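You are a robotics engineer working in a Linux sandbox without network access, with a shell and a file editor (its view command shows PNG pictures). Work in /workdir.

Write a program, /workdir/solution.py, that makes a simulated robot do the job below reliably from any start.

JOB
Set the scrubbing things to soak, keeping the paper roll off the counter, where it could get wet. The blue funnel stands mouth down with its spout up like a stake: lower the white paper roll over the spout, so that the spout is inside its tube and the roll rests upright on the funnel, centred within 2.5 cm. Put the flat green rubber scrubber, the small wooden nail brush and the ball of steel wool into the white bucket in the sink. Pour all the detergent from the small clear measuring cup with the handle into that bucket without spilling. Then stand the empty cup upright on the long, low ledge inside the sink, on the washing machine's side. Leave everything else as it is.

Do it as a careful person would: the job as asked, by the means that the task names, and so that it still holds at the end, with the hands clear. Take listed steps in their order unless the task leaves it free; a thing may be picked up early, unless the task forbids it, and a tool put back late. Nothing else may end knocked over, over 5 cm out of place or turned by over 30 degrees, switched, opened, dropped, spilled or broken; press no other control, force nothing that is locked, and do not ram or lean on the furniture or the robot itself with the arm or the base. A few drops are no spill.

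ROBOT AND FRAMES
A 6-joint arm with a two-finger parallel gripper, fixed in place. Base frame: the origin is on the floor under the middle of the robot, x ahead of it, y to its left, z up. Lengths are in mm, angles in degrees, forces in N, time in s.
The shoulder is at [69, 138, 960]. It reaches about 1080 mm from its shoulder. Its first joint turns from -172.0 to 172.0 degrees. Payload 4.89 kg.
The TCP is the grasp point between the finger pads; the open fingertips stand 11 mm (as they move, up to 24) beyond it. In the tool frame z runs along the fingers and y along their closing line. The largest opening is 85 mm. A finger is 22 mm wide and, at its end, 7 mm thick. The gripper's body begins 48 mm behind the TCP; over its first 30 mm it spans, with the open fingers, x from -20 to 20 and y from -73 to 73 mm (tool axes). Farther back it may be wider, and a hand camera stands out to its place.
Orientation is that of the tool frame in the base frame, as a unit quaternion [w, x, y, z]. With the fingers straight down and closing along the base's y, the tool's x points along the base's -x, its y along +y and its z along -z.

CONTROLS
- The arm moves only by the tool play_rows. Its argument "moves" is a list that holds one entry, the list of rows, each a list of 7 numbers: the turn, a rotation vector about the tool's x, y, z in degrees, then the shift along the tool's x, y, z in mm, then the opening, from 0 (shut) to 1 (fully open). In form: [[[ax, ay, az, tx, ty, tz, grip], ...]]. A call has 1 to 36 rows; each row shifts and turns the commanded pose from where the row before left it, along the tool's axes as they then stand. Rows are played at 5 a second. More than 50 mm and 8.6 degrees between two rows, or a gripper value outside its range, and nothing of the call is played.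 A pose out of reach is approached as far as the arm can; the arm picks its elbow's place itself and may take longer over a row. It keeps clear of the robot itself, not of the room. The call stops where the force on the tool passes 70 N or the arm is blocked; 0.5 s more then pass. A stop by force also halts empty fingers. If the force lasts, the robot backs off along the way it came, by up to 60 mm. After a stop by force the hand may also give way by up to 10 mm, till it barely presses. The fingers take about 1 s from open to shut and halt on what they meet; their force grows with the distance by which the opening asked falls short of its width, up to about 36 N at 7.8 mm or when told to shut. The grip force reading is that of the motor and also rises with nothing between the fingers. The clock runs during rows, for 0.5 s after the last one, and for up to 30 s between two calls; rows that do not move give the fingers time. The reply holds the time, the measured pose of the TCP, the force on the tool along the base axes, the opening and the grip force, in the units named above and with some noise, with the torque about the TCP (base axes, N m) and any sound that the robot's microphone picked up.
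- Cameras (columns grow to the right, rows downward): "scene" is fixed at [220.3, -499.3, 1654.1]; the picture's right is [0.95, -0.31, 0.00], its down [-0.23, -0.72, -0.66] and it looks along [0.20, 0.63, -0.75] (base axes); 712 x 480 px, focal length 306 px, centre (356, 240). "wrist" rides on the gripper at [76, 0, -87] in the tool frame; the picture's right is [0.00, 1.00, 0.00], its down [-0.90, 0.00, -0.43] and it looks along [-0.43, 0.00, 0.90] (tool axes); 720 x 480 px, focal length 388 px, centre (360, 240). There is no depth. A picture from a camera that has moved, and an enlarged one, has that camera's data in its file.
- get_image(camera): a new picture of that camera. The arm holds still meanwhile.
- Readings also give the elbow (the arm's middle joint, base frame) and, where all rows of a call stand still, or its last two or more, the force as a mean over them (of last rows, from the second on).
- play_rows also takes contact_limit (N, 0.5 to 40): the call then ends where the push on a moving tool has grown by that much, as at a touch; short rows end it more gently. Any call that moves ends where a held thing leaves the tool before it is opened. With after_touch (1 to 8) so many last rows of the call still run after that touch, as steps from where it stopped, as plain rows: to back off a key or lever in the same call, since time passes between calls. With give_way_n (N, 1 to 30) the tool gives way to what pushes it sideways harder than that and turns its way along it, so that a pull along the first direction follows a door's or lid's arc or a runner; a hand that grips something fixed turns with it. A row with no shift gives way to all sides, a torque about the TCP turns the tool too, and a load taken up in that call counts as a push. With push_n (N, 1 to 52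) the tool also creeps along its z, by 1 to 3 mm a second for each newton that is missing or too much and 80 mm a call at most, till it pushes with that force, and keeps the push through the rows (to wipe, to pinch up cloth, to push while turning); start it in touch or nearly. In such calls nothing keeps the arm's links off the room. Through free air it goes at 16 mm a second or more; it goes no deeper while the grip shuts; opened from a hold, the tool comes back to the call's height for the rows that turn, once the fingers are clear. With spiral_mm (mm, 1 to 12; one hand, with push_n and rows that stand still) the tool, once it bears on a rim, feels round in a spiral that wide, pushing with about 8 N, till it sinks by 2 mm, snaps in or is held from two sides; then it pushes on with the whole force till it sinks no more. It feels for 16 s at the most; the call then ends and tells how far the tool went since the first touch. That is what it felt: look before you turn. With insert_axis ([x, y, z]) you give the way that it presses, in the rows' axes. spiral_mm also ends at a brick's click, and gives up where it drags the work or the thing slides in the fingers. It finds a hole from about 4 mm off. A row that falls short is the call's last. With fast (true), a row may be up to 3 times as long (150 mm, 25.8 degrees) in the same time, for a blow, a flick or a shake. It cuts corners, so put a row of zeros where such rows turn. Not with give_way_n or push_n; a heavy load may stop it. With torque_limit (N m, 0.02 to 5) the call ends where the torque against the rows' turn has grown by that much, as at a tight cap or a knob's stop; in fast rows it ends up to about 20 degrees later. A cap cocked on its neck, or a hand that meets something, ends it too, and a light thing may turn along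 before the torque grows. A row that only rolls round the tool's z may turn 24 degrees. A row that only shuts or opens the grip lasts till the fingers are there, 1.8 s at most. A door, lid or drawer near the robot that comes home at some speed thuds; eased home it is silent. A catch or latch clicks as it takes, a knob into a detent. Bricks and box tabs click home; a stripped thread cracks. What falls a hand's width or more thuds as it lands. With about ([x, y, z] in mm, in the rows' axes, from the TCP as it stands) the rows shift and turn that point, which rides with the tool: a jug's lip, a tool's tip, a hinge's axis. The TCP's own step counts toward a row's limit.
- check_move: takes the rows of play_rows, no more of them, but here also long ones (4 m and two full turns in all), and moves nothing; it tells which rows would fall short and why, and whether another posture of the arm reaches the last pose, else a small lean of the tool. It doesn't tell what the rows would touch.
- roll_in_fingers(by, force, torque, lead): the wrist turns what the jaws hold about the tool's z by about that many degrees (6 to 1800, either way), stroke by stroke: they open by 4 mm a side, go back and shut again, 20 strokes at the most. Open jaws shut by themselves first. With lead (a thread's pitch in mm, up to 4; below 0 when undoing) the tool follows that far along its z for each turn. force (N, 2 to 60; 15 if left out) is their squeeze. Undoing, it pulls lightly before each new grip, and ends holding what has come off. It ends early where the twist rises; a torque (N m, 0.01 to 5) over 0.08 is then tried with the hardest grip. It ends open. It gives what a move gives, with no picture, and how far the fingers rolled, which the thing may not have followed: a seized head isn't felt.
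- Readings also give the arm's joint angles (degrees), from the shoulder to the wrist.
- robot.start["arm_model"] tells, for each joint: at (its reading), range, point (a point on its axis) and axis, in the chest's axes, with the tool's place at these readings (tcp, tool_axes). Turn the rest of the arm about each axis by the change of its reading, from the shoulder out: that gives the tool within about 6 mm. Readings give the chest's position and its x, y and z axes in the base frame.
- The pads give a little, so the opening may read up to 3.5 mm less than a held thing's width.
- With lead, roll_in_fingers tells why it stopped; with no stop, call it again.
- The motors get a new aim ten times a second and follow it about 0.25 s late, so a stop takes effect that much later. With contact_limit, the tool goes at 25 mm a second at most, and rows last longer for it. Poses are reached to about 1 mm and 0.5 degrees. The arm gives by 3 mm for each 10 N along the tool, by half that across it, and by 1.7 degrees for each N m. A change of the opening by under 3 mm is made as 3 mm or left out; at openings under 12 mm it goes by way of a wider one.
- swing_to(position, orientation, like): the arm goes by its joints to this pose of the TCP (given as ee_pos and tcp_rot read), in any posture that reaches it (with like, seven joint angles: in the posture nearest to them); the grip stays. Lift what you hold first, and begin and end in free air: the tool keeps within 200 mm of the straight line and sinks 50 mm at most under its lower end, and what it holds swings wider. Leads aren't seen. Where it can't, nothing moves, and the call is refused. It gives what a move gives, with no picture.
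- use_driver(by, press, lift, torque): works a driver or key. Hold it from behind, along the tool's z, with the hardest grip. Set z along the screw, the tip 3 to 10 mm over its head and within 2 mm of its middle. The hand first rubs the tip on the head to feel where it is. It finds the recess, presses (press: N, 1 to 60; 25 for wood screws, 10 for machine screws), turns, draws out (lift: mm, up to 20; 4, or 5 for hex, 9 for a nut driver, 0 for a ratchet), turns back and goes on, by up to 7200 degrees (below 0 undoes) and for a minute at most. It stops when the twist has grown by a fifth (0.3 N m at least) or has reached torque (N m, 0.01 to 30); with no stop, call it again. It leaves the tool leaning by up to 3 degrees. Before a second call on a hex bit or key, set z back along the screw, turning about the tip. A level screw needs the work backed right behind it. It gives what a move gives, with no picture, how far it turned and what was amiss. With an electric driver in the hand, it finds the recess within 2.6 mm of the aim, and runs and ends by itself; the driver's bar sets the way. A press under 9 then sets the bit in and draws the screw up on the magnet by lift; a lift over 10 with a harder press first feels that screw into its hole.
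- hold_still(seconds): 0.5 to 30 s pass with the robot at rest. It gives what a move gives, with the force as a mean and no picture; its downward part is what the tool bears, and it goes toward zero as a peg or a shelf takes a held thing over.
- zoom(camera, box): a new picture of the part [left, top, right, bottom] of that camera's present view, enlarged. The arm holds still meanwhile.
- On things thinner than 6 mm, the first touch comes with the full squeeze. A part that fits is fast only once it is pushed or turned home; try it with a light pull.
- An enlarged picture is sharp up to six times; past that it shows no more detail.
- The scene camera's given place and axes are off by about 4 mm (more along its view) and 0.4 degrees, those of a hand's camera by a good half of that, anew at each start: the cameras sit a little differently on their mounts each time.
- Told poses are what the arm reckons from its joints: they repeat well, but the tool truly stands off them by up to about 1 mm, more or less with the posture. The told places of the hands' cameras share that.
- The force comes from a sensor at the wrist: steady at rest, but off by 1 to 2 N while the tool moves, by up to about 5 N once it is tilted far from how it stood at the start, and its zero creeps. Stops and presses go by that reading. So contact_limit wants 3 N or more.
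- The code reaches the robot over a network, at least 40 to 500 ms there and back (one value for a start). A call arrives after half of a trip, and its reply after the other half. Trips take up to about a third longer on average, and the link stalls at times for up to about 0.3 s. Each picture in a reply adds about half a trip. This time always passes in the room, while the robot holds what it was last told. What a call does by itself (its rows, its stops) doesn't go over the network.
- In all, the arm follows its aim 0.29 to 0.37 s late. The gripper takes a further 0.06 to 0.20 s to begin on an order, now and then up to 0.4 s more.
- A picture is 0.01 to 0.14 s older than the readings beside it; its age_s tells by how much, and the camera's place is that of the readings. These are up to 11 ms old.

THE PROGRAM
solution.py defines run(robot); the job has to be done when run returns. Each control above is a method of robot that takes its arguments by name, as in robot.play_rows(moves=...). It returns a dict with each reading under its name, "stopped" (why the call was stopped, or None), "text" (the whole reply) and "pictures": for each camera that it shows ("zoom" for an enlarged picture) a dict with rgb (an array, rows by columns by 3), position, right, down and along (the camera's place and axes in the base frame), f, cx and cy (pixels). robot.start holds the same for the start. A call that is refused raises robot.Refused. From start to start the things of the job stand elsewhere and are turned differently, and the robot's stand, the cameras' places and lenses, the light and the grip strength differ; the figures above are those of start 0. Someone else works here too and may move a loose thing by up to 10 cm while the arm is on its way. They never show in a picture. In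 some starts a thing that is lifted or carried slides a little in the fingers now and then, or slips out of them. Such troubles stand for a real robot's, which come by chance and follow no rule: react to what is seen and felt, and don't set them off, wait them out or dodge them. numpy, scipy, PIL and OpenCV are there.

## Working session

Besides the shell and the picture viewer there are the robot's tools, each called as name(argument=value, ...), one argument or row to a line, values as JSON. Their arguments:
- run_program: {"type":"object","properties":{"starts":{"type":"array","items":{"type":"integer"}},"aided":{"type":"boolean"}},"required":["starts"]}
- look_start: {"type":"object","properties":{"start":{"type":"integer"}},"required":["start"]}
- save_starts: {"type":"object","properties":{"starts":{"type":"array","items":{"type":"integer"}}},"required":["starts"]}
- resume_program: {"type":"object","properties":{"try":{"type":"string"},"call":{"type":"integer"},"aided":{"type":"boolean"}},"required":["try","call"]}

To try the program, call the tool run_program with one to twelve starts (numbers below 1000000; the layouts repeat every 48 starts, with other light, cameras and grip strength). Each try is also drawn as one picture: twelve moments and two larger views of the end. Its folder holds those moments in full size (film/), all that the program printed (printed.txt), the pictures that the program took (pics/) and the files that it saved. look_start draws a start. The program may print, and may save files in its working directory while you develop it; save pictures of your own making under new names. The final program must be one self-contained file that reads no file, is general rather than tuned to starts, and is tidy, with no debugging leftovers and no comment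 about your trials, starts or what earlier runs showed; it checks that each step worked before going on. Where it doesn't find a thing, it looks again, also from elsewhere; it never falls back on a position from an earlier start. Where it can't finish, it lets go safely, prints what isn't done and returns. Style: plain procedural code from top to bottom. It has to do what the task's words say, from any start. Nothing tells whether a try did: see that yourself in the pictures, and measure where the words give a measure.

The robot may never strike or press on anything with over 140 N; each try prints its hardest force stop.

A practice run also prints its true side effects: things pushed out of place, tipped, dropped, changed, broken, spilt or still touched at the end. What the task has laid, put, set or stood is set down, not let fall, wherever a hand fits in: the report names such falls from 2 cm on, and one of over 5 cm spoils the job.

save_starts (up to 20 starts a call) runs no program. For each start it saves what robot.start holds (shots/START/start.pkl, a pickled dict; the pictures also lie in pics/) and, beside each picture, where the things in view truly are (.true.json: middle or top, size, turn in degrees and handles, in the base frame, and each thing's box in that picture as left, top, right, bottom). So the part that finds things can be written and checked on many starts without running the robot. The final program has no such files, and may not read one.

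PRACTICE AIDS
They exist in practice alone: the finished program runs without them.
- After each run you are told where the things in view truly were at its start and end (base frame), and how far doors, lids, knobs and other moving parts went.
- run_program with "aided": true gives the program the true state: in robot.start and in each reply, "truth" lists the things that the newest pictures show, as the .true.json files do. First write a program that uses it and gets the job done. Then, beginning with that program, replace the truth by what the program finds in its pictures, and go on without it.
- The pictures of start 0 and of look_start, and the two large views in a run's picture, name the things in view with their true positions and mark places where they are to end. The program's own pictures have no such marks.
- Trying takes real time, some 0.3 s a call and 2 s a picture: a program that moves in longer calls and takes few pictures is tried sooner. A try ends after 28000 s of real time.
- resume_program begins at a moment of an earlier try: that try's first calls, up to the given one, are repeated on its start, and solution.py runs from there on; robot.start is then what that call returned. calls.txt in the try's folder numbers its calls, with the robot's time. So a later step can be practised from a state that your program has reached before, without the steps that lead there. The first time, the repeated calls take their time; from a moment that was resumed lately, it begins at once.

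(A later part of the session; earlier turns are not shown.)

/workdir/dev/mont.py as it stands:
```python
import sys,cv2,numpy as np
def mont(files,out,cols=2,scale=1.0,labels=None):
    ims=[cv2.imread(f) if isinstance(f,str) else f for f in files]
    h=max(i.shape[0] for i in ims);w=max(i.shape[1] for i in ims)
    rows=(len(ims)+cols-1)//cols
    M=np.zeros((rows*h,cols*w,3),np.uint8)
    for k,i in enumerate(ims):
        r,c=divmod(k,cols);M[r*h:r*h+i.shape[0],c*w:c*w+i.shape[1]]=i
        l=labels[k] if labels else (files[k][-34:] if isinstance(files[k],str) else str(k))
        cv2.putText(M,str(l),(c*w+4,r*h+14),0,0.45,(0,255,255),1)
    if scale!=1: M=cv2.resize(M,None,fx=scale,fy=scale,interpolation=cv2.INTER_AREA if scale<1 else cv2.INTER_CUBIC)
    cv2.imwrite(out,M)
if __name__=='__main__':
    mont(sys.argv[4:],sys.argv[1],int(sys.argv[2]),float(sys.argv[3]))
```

run_program(
  starts=[258,306,289,295,298,302,311,314,317,322],
)

```text
start 258: the program ran to its end; ended at 373 s after 160 calls; force stops 0; side effects: none; picture: runs/055_start258/film.png
truly, at the start (base frame, mm): kitchen roll middle [82.0, -479.0, 1029.0], turned 36.0 degrees; funnel middle [388.0, -817.0, 976.0], turned -173.0 degrees; silicone scrubber middle [834.0, -346.0, 935.0], turned -135.0 degrees; bucket middle [534.0, -318.0, 751.0], turned -129.0 degrees; nail brush middle [587.0, 9.0, 931.0], turned -14.0 degrees; steel scourer middle [733.0, -82.0, 931.0], turned 73.0 degrees; measuring cup middle [861.0, -180.0, 957.0], turned -98.0 degrees; sink ledge top [277.0, -501.0, 828.0], turned -135.0 degrees; night light middle [809.0, -59.0, 1216.0], turned -45.0 degrees; swivel spout middle [638.0, -443.0, 1019.0], turned to 35.5 degrees (shut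 -35.0, open 60.0)
truly, at the end (base frame, mm): kitchen roll middle [399.0, -819.0, 1085.0], turned 157.0 degrees; funnel middle [386.0, -823.0, 976.0], turned -173.0 degrees; silicone scrubber middle [493.0, -362.0, 633.0], turned 142.0 degrees; bucket middle [534.0, -318.0, 751.0], turned -129.0 degrees; nail brush middle [555.0, -220.0, 643.0], turned 12.0 degrees; steel scourer middle [570.0, -289.0, 643.0], turned 78.0 degrees; measuring cup middle [283.0, -489.0, 871.0], turned 86.0 degrees; sink ledge top [277.0, -501.0, 828.0], turned -135.0 degrees; swivel spout middle [638.0, -443.0, 1019.0], turned to 35.5 degrees (shut -35.0, open 60.0); bucket handle middle [448.0, -424.0, 886.0], turned to -0.0 degrees (shut 0.0, open 164.0); night light middle [809.0, -59.0, 1216.0], turned -45.0 degrees; cold tap handle middle [673.0, -496.0, 969.0], turned to 0.0 degrees (shut 0.0, open 80.0); hand soap pump middle [412.0, -613.0, 976.0], slid to -0.0 (shut 0.0, open 9.0)
truly, parts that move: swivel spout turns from -35 (shut) to 60 (open) degrees: 35.5 at the start, 35.5 to 35.5 on the way, 35.5 at the end; hand soap pump slides from 0 (shut) to 9 (open) mm: -0 at the start, -0 to -0 on the way, -0 at the end; castile soap pump slides from 0 (shut) to 9 (open) mm: -0 at the start, -0 to -0 on the way, -0 at the end; cold tap handle turns from 0 (shut) to 80 (open) degrees: 0 at the start, 0 to 0 on the way, 0 at the end; bucket handle turns from 0 (shut) to 164 (open) degrees: -0 at the start, -0 to -0 on the way, -0 at the end; hot tap handle turns from 0 (shut) to 80 (open) degrees: 0 at the start, 0 to 0 on the way, 0 at the end; soil level dial turns from 0 (shut) to 114 (open) degrees: 76 at the start, 76 to 76 on the way, 76 at the end; wash temperature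 dial turns from 0 (shut) to 114 (open) degrees: 76 at the start, 76 to 76 on the way, 76 at the end
trouble: the scrubber has been moved

start 306: the program ran to its end; ended at 367 s after 151 calls; force stops 0; side effects: none; picture: runs/055_start306/film.png
truly, at the start (base frame, mm): kitchen roll middle [82.0, -479.0, 1029.0], turned 36.0 degrees; funnel middle [388.0, -817.0, 976.0], turned -173.0 degrees; silicone scrubber middle [834.0, -346.0, 935.0], turned -135.0 degrees; bucket middle [534.0, -318.0, 751.0], turned -129.0 degrees; nail brush middle [587.0, 9.0, 931.0], turned -14.0 degrees; steel scourer middle [733.0, -82.0, 931.0], turned 73.0 degrees; measuring cup middle [861.0, -180.0, 957.0], turned -98.0 degrees; sink ledge top [277.0, -501.0, 828.0], turned -135.0 degrees
truly, at the end (base frame, mm): kitchen roll middle [393.0, -811.0, 1086.0], turned 139.0 degrees; funnel middle [386.0, -817.0, 976.0], turned -173.0 degrees; silicone scrubber middle [486.0, -307.0, 633.0], turned 112.0 degrees; bucket middle [534.0, -318.0, 751.0], turned -129.0 degrees; nail brush middle [553.0, -220.0, 643.0], turned 11.0 degrees; steel scourer middle [573.0, -292.0, 643.0], turned 87.0 degrees; measuring cup middle [311.0, -523.0, 871.0], turned 90.0 degrees; sink ledge top [277.0, -501.0, 828.0], turned -135.0 degrees; swivel spout middle [638.0, -443.0, 1019.0], turned to 35.5 degrees (shut -35.0, open 60.0); bucket handle middle [448.0, -424.0, 886.0], turned to -0.0 degrees (shut 0.0, open 164.0); night light middle [809.0, -59.0, 1216.0], turned -45.0 degrees; cold tap handle middle [673.0, -496.0, 969.0], turned to 0.0 degrees (shut 0.0, open 80.0); hand soap pump middle [412.0, -613.0, 976.0], slid to -0.0 (shut 0.0, open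 9.0)
truly, parts that move: hand soap pump slides from 0 (shut) to 9 (open) mm: -0 at the start, -0 to -0 on the way, -0 at the end; castile soap pump slides from 0 (shut) to 9 (open) mm: -0 at the start, -0 to -0 on the way, -0 at the end; swivel spout turns from -35 (shut) to 60 (open) degrees: 35.5 at the start, 35.5 to 35.5 on the way, 35.5 at the end; cold tap handle turns from 0 (shut) to 80 (open) degrees: 0 at the start, 0 to 0 on the way, 0 at the end; bucket handle turns from 0 (shut) to 164 (open) degrees: -0 at the start, -0 to -0 on the way, -0 at the end; hot tap handle turns from 0 (shut) to 80 (open) degrees: 0 at the start, 0 to 0 on the way, 0 at the end; soil level dial turns from 0 (shut) to 114 (open) degrees: 76 at the start, 76 to 76 on the way, 76 at the end; wash temperature dial turns from 0 (shut) to 114 (open) degrees: 76 at the start, 76 to 76 on the way, 76 at the end

start 289: the program ran to its end; ended at 346 s after 147 calls; force stops 0; side effects: none; picture: runs/055_start289/film.png
truly, at the start (base frame, mm): kitchen roll middle [499.0, -373.0, 1029.0], turned 84.0 degrees; funnel middle [688.0, -350.0, 976.0], turned 161.0 degrees; silicone scrubber middle [885.0, 294.0, 935.0], turned -90.0 degrees; bucket middle [653.0, 79.0, 751.0], turned -84.0 degrees; nail brush middle [439.0, 370.0, 931.0], turned -10.0 degrees; steel scourer middle [676.0, 398.0, 931.0], turned -146.0 degrees; measuring cup middle [855.0, 432.0, 957.0], turned -71.0 degrees; sink ledge top [600.0, -208.0, 828.0], turned -90.0 degrees
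truly, at the end (base frame, mm): kitchen roll middle [702.0, -357.0, 1085.0], turned 71.0 degrees; funnel middle [691.0, -357.0, 976.0], turned 160.0 degrees; silicone scrubber middle [609.0, 118.0, 633.0], turned 154.0 degrees; bucket middle [653.0, 79.0, 751.0], turned -84.0 degrees; nail brush middle [659.0, 153.0, 653.0], turned 93.0 degrees; steel scourer middle [639.0, 53.0, 643.0], turned 92.0 degrees; measuring cup middle [599.0, -196.0, 871.0], turned 132.0 degrees; sink ledge top [600.0, -208.0, 828.0], turned -90.0 degrees; swivel spout middle [814.0, 87.0, 1019.0], turned to 35.5 degrees (shut -35.0, open 60.0); bucket handle middle [667.0, -56.0, 886.0], turned to -0.0 degrees (shut 0.0, open 164.0); cold tap handle middle [877.0, 75.0, 969.0], turned to 0.0 degrees (shut 0.0, open 80.0)
truly, parts that move: hand soap pump slides from 0 (shut) to 9 (open) mm: -0 at the start, -0 to -0 on the way, -0 at the end; castile soap pump slides from 0 (shut) to 9 (open) mm: -0 at the start, -0 to -0 on the way, -0 at the end; swivel spout turns from -35 (shut) to 60 (open) degrees: 35.5 at the start, 35.5 to 35.5 on the way, 35.5 at the end; cold tap handle turns from 0 (shut) to 80 (open) degrees: 0 at the start, 0 to 0 on the way, 0 at the end; bucket handle turns from 0 (shut) to 164 (open) degrees: -0 at the start, -0 to -0 on the way, -0 at the end; hot tap handle turns from 0 (shut) to 80 (open) degrees: 0 at the start, 0 to 0 on the way, 0 at the end; soil level dial turns from 0 (shut) to 114 (open) degrees: 76 at the start, 76 to 76 on the way, 76 at the end; wash temperature dial turns from 0 (shut) to 114 (open) degrees: 76 at the start, 76 to 76 on the way, 76 at the end

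start 295: the program ran to its end; ended at 367 s after 146 calls; force stops 0; side effects: none; picture: runs/055_start295/film.png
truly, at the start (base frame, mm): kitchen roll middle [546.0, -352.0, 1029.0], turned 35.0 degrees; funnel middle [732.0, -353.0, 976.0], turned -87.0 degrees; silicone scrubber middle [934.0, 294.0, 935.0], turned -90.0 degrees; bucket middle [703.0, 79.0, 751.0], turned -84.0 degrees; nail brush middle [503.0, 353.0, 931.0], turned 19.0 degrees; steel scourer middle [642.0, 426.0, 931.0], turned -130.0 degrees; measuring cup middle [876.0, 419.0, 957.0], turned -139.0 degrees; sink ledge top [650.0, -208.0, 828.0], turned -90.0 degrees
truly, at the end (base frame, mm): kitchen roll middle [733.0, -347.0, 1086.0], turned 51.0 degrees; funnel middle [732.0, -358.0, 976.0], turned -87.0 degrees; silicone scrubber middle [657.0, 121.0, 633.0], turned 158.0 degrees; bucket middle [703.0, 79.0, 751.0], turned -84.0 degrees; nail brush middle [720.0, 60.0, 643.0], turned -94.0 degrees; steel scourer middle [694.0, 143.0, 657.0], turned -60.0 degrees; measuring cup middle [653.0, -201.0, 871.0], turned 45.0 degrees; sink ledge top [650.0, -208.0, 828.0], turned -90.0 degrees; swivel spout middle [864.0, 88.0, 1019.0], turned to 35.5 degrees (shut -35.0, open 60.0); bucket handle middle [717.0, -56.0, 886.0], turned to -0.0 degrees (shut 0.0, open 164.0); cold tap handle middle [927.0, 75.0, 969.0], turned to 0.0 degrees (shut 0.0, open 80.0)
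truly, parts that move: hand soap pump slides from 0 (shut) to 9 (open) mm: -0 at the start, -0 to -0 on the way, -0 at the end; castile soap pump slides from 0 (shut) to 9 (open) mm: -0 at the start, -0 to -0 on the way, -0 at the end; swivel spout turns from -35 (shut) to 60 (open) degrees: 35.5 at the start, 35.5 to 35.5 on the way, 35.5 at the end; cold tap handle turns from 0 (shut) to 80 (open) degrees: 0 at the start, 0 to 0 on the way, 0 at the end; bucket handle turns from 0 (shut) to 164 (open) degrees: -0 at the start, -0 to -0 on the way, -0 at the end; hot tap handle turns from 0 (shut) to 80 (open) degrees: 0 at the start, 0 to 0 on the way, 0 at the end; soil level dial turns from 0 (shut) to 114 (open) degrees: 76 at the start, 76 to 76 on the way, 76 at the end; wash temperature dial turns from 0 (shut) to 114 (open) degrees: 76 at the start, 76 to 76 on the way, 76 at the end

start 298: the program ran to its end; ended at 344 s after 144 calls; force stops 0; side effects: none; picture: runs/055_start298/film.png
truly, at the start (base frame, mm): kitchen roll middle [585.0, 19.0, 1029.0], turned -38.0 degrees; funnel middle [787.0, 158.0, 976.0], turned -139.0 degrees; silicone scrubber middle [452.0, 798.0, 935.0], turned -45.0 degrees; bucket middle [428.0, 470.0, 751.0], turned -39.0 degrees; nail brush middle [105.0, 585.0, 931.0], turned -30.0 degrees; steel scourer middle [175.0, 655.0, 931.0], turned 44.0 degrees; measuring cup middle [202.0, 760.0, 957.0], turned 99.0 degrees; sink ledge top [607.0, 242.0, 828.0], turned -45.0 degrees
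truly, at the end (base frame, mm): kitchen roll middle [793.0, 159.0, 1086.0], turned -39.0 degrees; funnel middle [792.0, 152.0, 976.0], turned -139.0 degrees; silicone scrubber middle [366.0, 460.0, 633.0], turned -161.0 degrees; bucket middle [428.0, 470.0, 751.0], turned -39.0 degrees; nail brush middle [404.0, 526.0, 643.0], turned -49.0 degrees; steel scourer middle [451.0, 439.0, 643.0], turned 23.0 degrees; measuring cup middle [602.0, 249.0, 871.0], turned -80.0 degrees; sink ledge top [607.0, 242.0, 828.0], turned -45.0 degrees; swivel spout middle [549.0, 603.0, 1019.0], turned to 35.5 degrees (shut -35.0, open 60.0); bucket handle middle [534.0, 385.0, 886.0], turned to -0.0 degrees (shut 0.0, open 164.0); night light middle [165.0, 774.0, 1216.0], turned 45.0 degrees; cold tap handle middle [602.0, 638.0, 969.0], turned to 0.0 degrees (shut 0.0, open 80.0); hand soap pump middle [722.0, 348.0, 976.0], slid to -0.0 (shut 0.0, open 9.0)
truly, parts that move: hand soap pump slides from 0 (shut) to 9 (open) mm: -0 at the start, -0 to -0 on the way, -0 at the end; castile soap pump slides from 0 (shut) to 9 (open) mm: -0 at the start, -0 to -0 on the way, -0 at the end; soil level dial turns from 0 (shut) to 114 (open) degrees: 76 at the start, 76 to 76 on the way, 76 at the end; swivel spout turns from -35 (shut) to 60 (open) degrees: 35.5 at the start, 35.5 to 35.5 on the way, 35.5 at the end; cold tap handle turns from 0 (shut) to 80 (open) degrees: 0 at the start, 0 to 0 on the way, 0 at the end; hot tap handle turns from 0 (shut) to 80 (open) degrees: 0 at the start, 0 to 0 on the way, 0 at the end; bucket handle turns from 0 (shut) to 164 (open) degrees: -0 at the start, -0 to -0 on the way, -0 at the end; wash temperature dial turns from 0 (shut) to 114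 (open) degrees: 76 at the start, 76 to 76 on the way, 76 at the end

start 302: the program ran to its end; ended at 440 s after 172 calls; force stops 0; side effects: none; picture: runs/055_start302/film.png
truly, at the start (base frame, mm): kitchen roll middle [494.0, -342.0, 1029.0], turned 109.0 degrees; funnel middle [669.0, -362.0, 976.0], turned 91.0 degrees; silicone scrubber middle [935.0, 294.0, 935.0], turned -90.0 degrees; bucket middle [703.0, 93.0, 751.0], turned -84.0 degrees; nail brush middle [445.0, 395.0, 931.0], turned 132.0 degrees; steel scourer middle [663.0, 440.0, 931.0], turned 161.0 degrees; measuring cup middle [812.0, 409.0, 957.0], turned -1.0 degrees; sink ledge top [650.0, -208.0, 828.0], turned -90.0 degrees
truly, at the end (base frame, mm): kitchen roll middle [669.0, -375.0, 1086.0], turned 109.0 degrees; funnel middle [669.0, -363.0, 976.0], turned 91.0 degrees; silicone scrubber middle [671.0, 137.0, 633.0], turned 161.0 degrees; bucket middle [703.0, 93.0, 751.0], turned -84.0 degrees; nail brush middle [708.0, 162.0, 656.0], turned 91.0 degrees; steel scourer middle [707.0, 63.0, 643.0], turned -26.0 degrees; measuring cup middle [652.0, -191.0, 871.0], turned -150.0 degrees; sink ledge top [650.0, -208.0, 828.0], turned -90.0 degrees; swivel spout middle [864.0, 87.0, 1019.0], turned to 35.5 degrees (shut -35.0, open 60.0); bucket handle middle [717.0, -42.0, 886.0], turned to -0.0 degrees (shut 0.0, open 164.0); cold tap handle middle [927.0, 75.0, 969.0], turned to 0.0 degrees (shut 0.0, open 80.0)
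truly, parts that move: hand soap pump slides from 0 (shut) to 9 (open) mm: -0 at the start, -0 to -0 on the way, -0 at the end; castile soap pump slides from 0 (shut) to 9 (open) mm: -0 at the start, -0 to -0 on the way, -0 at the end; soil level dial turns from 0 (shut) to 114 (open) degrees: 76 at the start, 76 to 76 on the way, 76 at the end; swivel spout turns from -35 (shut) to 60 (open) degrees: 35.5 at the start, 35.5 to 35.5 on the way, 35.5 at the end; cold tap handle turns from 0 (shut) to 80 (open) degrees: 0 at the start, 0 to 0 on the way, 0 at the end; bucket handle turns from 0 (shut) to 164 (open) degrees: -0 at the start, -0 to -0 on the way, -0 at the end; hot tap handle turns from 0 (shut) to 80 (open) degrees: 0 at the start, 0 to 0 on the way, 0 at the end; wash temperature dial turns from 0 (shut) to 114 (open) degrees: 76 at the start, 76 to 76 on the way, 76 at the end
trouble: the scrubber has been moved

start 311: the program ran to its end; ended at 349 s after 144 calls; force stops 0; side effects: none; picture: runs/055_start311/film.png
truly, at the start (base frame, mm): kitchen roll middle [435.0, -452.0, 1029.0], turned 93.0 degrees; funnel middle [688.0, -483.0, 976.0], turned 71.0 degrees; silicone scrubber middle [885.0, 194.0, 935.0], turned -90.0 degrees; bucket middle [653.0, 0.0, 751.0], turned -84.0 degrees; nail brush middle [464.0, 332.0, 931.0], turned 10.0 degrees; steel scourer middle [613.0, 286.0, 931.0], turned 179.0 degrees; measuring cup middle [779.0, 324.0, 957.0], turned -103.0 degrees; sink ledge top [600.0, -308.0, 828.0], turned -90.0 degrees; night light middle [664.0, 380.0, 1216.0], turned 0.0 degrees
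truly, at the end (base frame, mm): kitchen roll middle [682.0, -494.0, 1086.0], turned 93.0 degrees; funnel middle [688.0, -488.0, 976.0], turned 71.0 degrees; silicone scrubber middle [620.0, 86.0, 633.0], turned 12.0 degrees; bucket middle [653.0, 0.0, 751.0], turned -84.0 degrees; nail brush middle [601.0, -3.0, 643.0], turned -126.0 degrees; steel scourer middle [658.0, 71.0, 657.0], turned 26.0 degrees; measuring cup middle [602.0, -299.0, 871.0], turned 49.0 degrees; sink ledge top [600.0, -308.0, 828.0], turned -90.0 degrees; swivel spout middle [814.0, -13.0, 1019.0], turned to 35.5 degrees (shut -35.0, open 60.0); bucket handle middle [667.0, -135.0, 886.0], turned to -0.0 degrees (shut 0.0, open 164.0); cold tap handle middle [877.0, -25.0, 969.0], turned to 0.0 degrees (shut 0.0, open 80.0); hand soap pump middle [775.0, -294.0, 976.0], slid to -0.0 (shut 0.0, open 9.0)
truly, parts that move: hand soap pump slides from 0 (shut) to 9 (open) mm: -0 at the start, -0 to -0 on the way, -0 at the end; castile soap pump slides from 0 (shut) to 9 (open) mm: -0 at the start, -0 to -0 on the way, -0 at the end; swivel spout turns from -35 (shut) to 60 (open) degrees: 35.5 at the start, 35.5 to 35.5 on the way, 35.5 at the end; cold tap handle turns from 0 (shut) to 80 (open) degrees: 0 at the start, 0 to 0 on the way, 0 at the end; bucket handle turns from 0 (shut) to 164 (open) degrees: -0 at the start, -0 to -0 on the way, -0 at the end; hot tap handle turns from 0 (shut) to 80 (open) degrees: 0 at the start, 0 to 0 on the way, 0 at the end; soil level dial turns from 0 (shut) to 114 (open) degrees: 76 at the start, 76 to 76 on the way, 76 at the end; wash temperature dial turns from 0 (shut) to 114 (open) degrees: 76 at the start, 76 to 76 on the way, 76 at the end

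start 314: the program ran to its end; ended at 428 s after 185 calls; force stops 0; side effects: none; picture: runs/055_start314/film.png
truly, at the start (base frame, mm): kitchen roll middle [682.0, 137.0, 1029.0], turned 89.0 degrees; funnel middle [847.0, 343.0, 976.0], turned 101.0 degrees; silicone scrubber middle [452.0, 869.0, 935.0], turned -45.0 degrees; bucket middle [440.0, 553.0, 751.0], turned -39.0 degrees; nail brush middle [88.0, 660.0, 931.0], turned -66.0 degrees; steel scourer middle [178.0, 747.0, 931.0], turned -29.0 degrees; measuring cup middle [322.0, 891.0, 957.0], turned 38.0 degrees; sink ledge top [607.0, 313.0, 828.0], turned -45.0 degrees; night light middle [165.0, 844.0, 1216.0], turned 45.0 degrees
truly, at the end (base frame, mm): kitchen roll middle [845.0, 329.0, 1086.0], turned -148.0 degrees; funnel middle [848.0, 341.0, 976.0], turned 101.0 degrees; silicone scrubber middle [380.0, 547.0, 633.0], turned -161.0 degrees; bucket middle [440.0, 553.0, 751.0], turned -39.0 degrees; nail brush middle [454.0, 553.0, 643.0], turned 116.0 degrees; steel scourer middle [367.0, 580.0, 657.0], turned -71.0 degrees; measuring cup middle [599.0, 325.0, 871.0], turned -104.0 degrees; sink ledge top [607.0, 313.0, 828.0], turned -45.0 degrees; swivel spout middle [549.0, 673.0, 1019.0], turned to 35.5 degrees (shut -35.0, open 60.0); bucket handle middle [546.0, 467.0, 886.0], turned to -0.0 degrees (shut 0.0, open 164.0); night light middle [165.0, 844.0, 1216.0], turned 45.0 degrees; cold tap handle middle [602.0, 709.0, 969.0], turned to 0.0 degrees (shut 0.0, open 80.0)
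truly, parts that move: hand soap pump slides from 0 (shut) to 9 (open) mm: -0 at the start, -0 to -0 on the way, -0 at the end; castile soap pump slides from 0 (shut) to 9 (open) mm: -0 at the start, -0 to -0 on the way, -0 at the end; swivel spout turns from -35 (shut) to 60 (open) degrees: 35.5 at the start, 35.5 to 35.5 on the way, 35.5 at the end; cold tap handle turns from 0 (shut) to 80 (open) degrees: 0 at the start, 0 to 0 on the way, 0 at the end; bucket handle turns from 0 (shut) to 164 (open) degrees: -0 at the start, -0 to -0 on the way, -0 at the end; hot tap handle turns from 0 (shut) to 80 (open) degrees: 0 at the start, 0 to 0 on the way, 0 at the end; soil level dial turns from 0 (shut) to 114 (open) degrees: 76 at the start, 76 to 76 on the way, 76 at the end; wash temperature dial turns from 0 (shut) to 114 (open) degrees: 76 at the start, 76 to 76 on the way, 76 at the end

start 317: the program ran to its end; ended at 425 s after 175 calls; force stops 0; side effects: none; picture: runs/055_start317/film.png
truly, at the start (base frame, mm): kitchen roll middle [585.0, 100.0, 1029.0], turned 120.0 degrees; funnel middle [744.0, 216.0, 976.0], turned 95.0 degrees; silicone scrubber middle [417.0, 834.0, 935.0], turned -45.0 degrees; bucket middle [391.0, 504.0, 751.0], turned -39.0 degrees; nail brush middle [18.0, 544.0, 931.0], turned 165.0 degrees; steel scourer middle [127.0, 748.0, 931.0], turned 7.0 degrees; measuring cup middle [321.0, 910.0, 957.0], turned 149.0 degrees; sink ledge top [571.0, 277.0, 828.0], turned -45.0 degrees
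truly, at the end (base frame, mm): funnel middle [745.0, 215.0, 976.0], turned 95.0 degrees; silicone scrubber middle [326.0, 497.0, 633.0], turned -158.0 degrees; bucket middle [391.0, 504.0, 751.0], turned -39.0 degrees; nail brush middle [376.0, 605.0, 643.0], turned -35.0 degrees; steel scourer middle [414.0, 469.0, 643.0], turned 158.0 degrees; measuring cup middle [565.0, 284.0, 871.0], turned -90.0 degrees; sink ledge top [571.0, 277.0, 828.0], turned -45.0 degrees; swivel spout middle [514.0, 638.0, 1019.0], turned to 35.5 degrees (shut -35.0, open 60.0); bucket handle middle [497.0, 418.0, 886.0], turned to -0.0 degrees (shut 0.0, open 164.0); night light middle [130.0, 809.0, 1216.0], turned 45.0 degrees; cold tap handle middle [566.0, 673.0, 969.0], turned to 0.0 degrees (shut 0.0, open 80.0)
truly, parts that move: soil level dial turns from 0 (shut) to 114 (open) degrees: 76 at the start, 76 to 76 on the way, 76 at the end; swivel spout turns from -35 (shut) to 60 (open) degrees: 35.5 at the start, 35.5 to 35.5 on the way, 35.5 at the end; cold tap handle turns from 0 (shut) to 80 (open) degrees: 0 at the start, 0 to 0 on the way, 0 at the end; hand soap pump slides from 0 (shut) to 9 (open) mm: -0 at the start, -0 to -0 on the way, -0 at the end; castile soap pump slides from 0 (shut) to 9 (open) mm: -0 at the start, -0 to -0 on the way, -0 at the end; bucket handle turns from 0 (shut) to 164 (open) degrees: -0 at the start, -0 to -0 on the way, -0 at the end; hot tap handle turns from 0 (shut) to 80 (open) degrees: 0 at the start, 0 to 0 on the way, 0 at the end; wash temperature dial turns from 0 (shut) to 114 (open) degrees: 76 at the start, 76 to 76 on the way, 76 at the end

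start 322: the program ran to its end; ended at 355 s after 145 calls; force stops 0; side effects: none; picture: runs/055_start322/film.png
truly, at the start (base frame, mm): kitchen roll middle [430.0, -332.0, 1029.0], turned -157.0 degrees; funnel middle [676.0, -389.0, 976.0], turned -89.0 degrees; silicone scrubber middle [835.0, 294.0, 935.0], turned -90.0 degrees; bucket middle [603.0, 91.0, 751.0], turned -84.0 degrees; nail brush middle [364.0, 426.0, 931.0], turned 85.0 degrees; steel scourer middle [441.0, 405.0, 931.0], turned -98.0 degrees; measuring cup middle [768.0, 443.0, 957.0], turned -87.0 degrees; sink ledge top [550.0, -208.0, 828.0], turned -90.0 degrees
truly, at the end (base frame, mm): kitchen roll middle [681.0, -379.0, 1086.0], turned -170.0 degrees; funnel middle [678.0, -394.0, 976.0], turned -88.0 degrees; silicone scrubber middle [559.0, 67.0, 633.0], turned 148.0 degrees; bucket middle [603.0, 90.0, 751.0], turned -84.0 degrees; nail brush middle [565.0, 156.0, 643.0], turned 153.0 degrees; steel scourer middle [572.0, -12.0, 643.0], turned -27.0 degrees; measuring cup middle [590.0, -200.0, 871.0], turned 135.0 degrees; sink ledge top [550.0, -208.0, 828.0], turned -90.0 degrees; swivel spout middle [764.0, 87.0, 1019.0], turned to 35.5 degrees (shut -35.0, open 60.0); bucket handle middle [617.0, -45.0, 886.0], turned to -0.0 degrees (shut 0.0, open 164.0); night light middle [614.0, 480.0, 1216.0], turned 0.0 degrees; cold tap handle middle [827.0, 75.0, 969.0], turned to 0.0 degrees (shut 0.0, open 80.0); hot tap handle middle [826.0, 188.0, 969.0], turned to 0.0 degrees (shut 0.0, open 80.0)
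truly, parts that move: hand soap pump slides from 0 (shut) to 9 (open) mm: -0 at the start, -0 to -0 on the way, -0 at the end; castile soap pump slides from 0 (shut) to 9 (open) mm: -0 at the start, -0 to -0 on the way, -0 at the end; swivel spout turns from -35 (shut) to 60 (open) degrees: 35.5 at the start, 35.5 to 35.5 on the way, 35.5 at the end; cold tap handle turns from 0 (shut) to 80 (open) degrees: 0 at the start, 0 to 0 on the way, 0 at the end; hot tap handle turns from 0 (shut) to 80 (open) degrees: 0 at the start, 0 to 0 on the way, 0 at the end; bucket handle turns from 0 (shut) to 164 (open) degrees: -0 at the start, -0 to -0 on the way, -0 at the end; soil level dial turns from 0 (shut) to 114 (open) degrees: 76 at the start, 76 to 76 on the way, 76 at the end; wash temperature dial turns from 0 (shut) to 114 (open) degrees: 76 at the start, 76 to 76 on the way, 76 at the end
```

View /workdir/runs/055_start317/film.png

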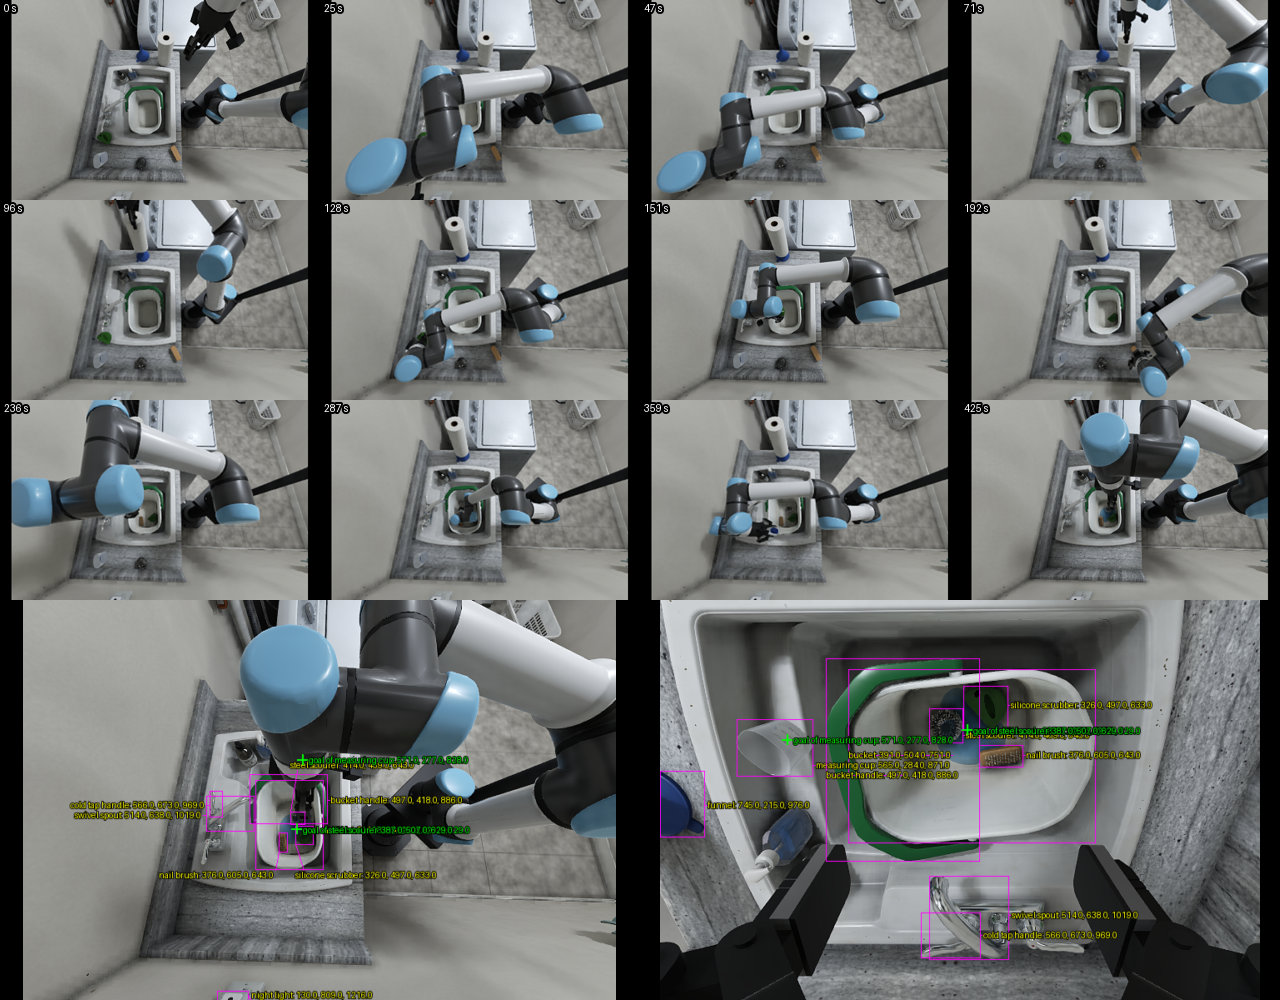

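```bash
cd /workdir/dev && for r in 055_start258 055_start302 055_start317; do ls ../runs/$r/pics/*.png | xargs -n1 basename | sed 's/.png//' | awk '{printf "%d:%s ", NR-1, $0}'; echo; done
```

```text
0:000_scene 1:000_wrist 2:003_wrist 3:007_wrist 4:011_wrist 5:012_scene 6:015_wrist 7:020_wrist 8:024_wrist 9:032_wrist 10:037_scene 11:038_wrist 12:050_wrist 13:054_wrist 14:058_wrist 15:063_wrist 16:069_wrist 17:073_wrist 18:078_wrist 19:084_scene 20:095_wrist 21:098_wrist 22:102_wrist 23:106_wrist 24:112_scene 25:122_wrist 26:126_wrist 27:130_wrist 28:133_wrist 29:137_wrist 30:143_scene 31:153_wrist 32:158_wrist 33:161_wrist 34:166_wrist 35:173_scene 36:179_wrist 37:191_wrist 
0:000_scene 1:000_wrist 2:003_wrist 3:007_wrist 4:012_wrist 5:013_scene 6:017_wrist 7:020_wrist 8:025_wrist 9:033_wrist 10:037_scene 11:038_wrist 12:050_wrist 13:054_wrist 14:058_wrist 15:063_wrist 16:069_wrist 17:074_wrist 18:079_wrist 19:085_scene 20:096_wrist 21:099_wrist 22:103_wrist 23:108_wrist 24:114_scene 25:125_wrist 26:128_wrist 27:132_wrist 28:136_wrist 29:142_scene 30:152_wrist 31:155_wrist 32:159_wrist 33:163_wrist 34:173_wrist 35:177_wrist 36:181_wrist 37:187_scene 38:193_wrist 39:206_wrist 
0:000_scene 1:000_wrist 2:003_wrist 3:007_wrist 4:011_wrist 5:012_scene 6:015_wrist 7:019_wrist 8:023_wrist 9:027_wrist 10:031_wrist 11:036_wrist 12:039_wrist 13:044_wrist 14:052_wrist 15:056_scene 16:057_wrist 17:069_wrist 18:073_wrist 19:077_wrist 20:082_wrist 21:088_scene 22:099_wrist 23:103_wrist 24:106_wrist 25:111_wrist 26:117_scene 27:127_wrist 28:131_wrist 29:135_wrist 30:139_wrist 31:145_scene 32:155_wrist 33:159_wrist 34:162_wrist 35:166_wrist 36:175_wrist 37:179_wrist 38:183_wrist 39:190_scene 40:197_wrist 41:209_wrist 
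```

```bash
cd /workdir/dev && python3 - <<'EOF'
import glob, cv2
from mont import mont
fs=[]
for r,idx in (('055_start258',(14,15,16,18)),('055_start302',(14,15,16,18)),('055_start317',(17,39,40,41))):
    L=sorted(glob.glob(f'/workdir/runs/{r}/pics/*.png')); fs+=[L[i] for i in idx]
mont([cv2.resize(cv2.imread(f),(720,480)) for f in fs],'/workdir/tmp/m.png',4,.55)
EOF
```

```text
(no output)
```

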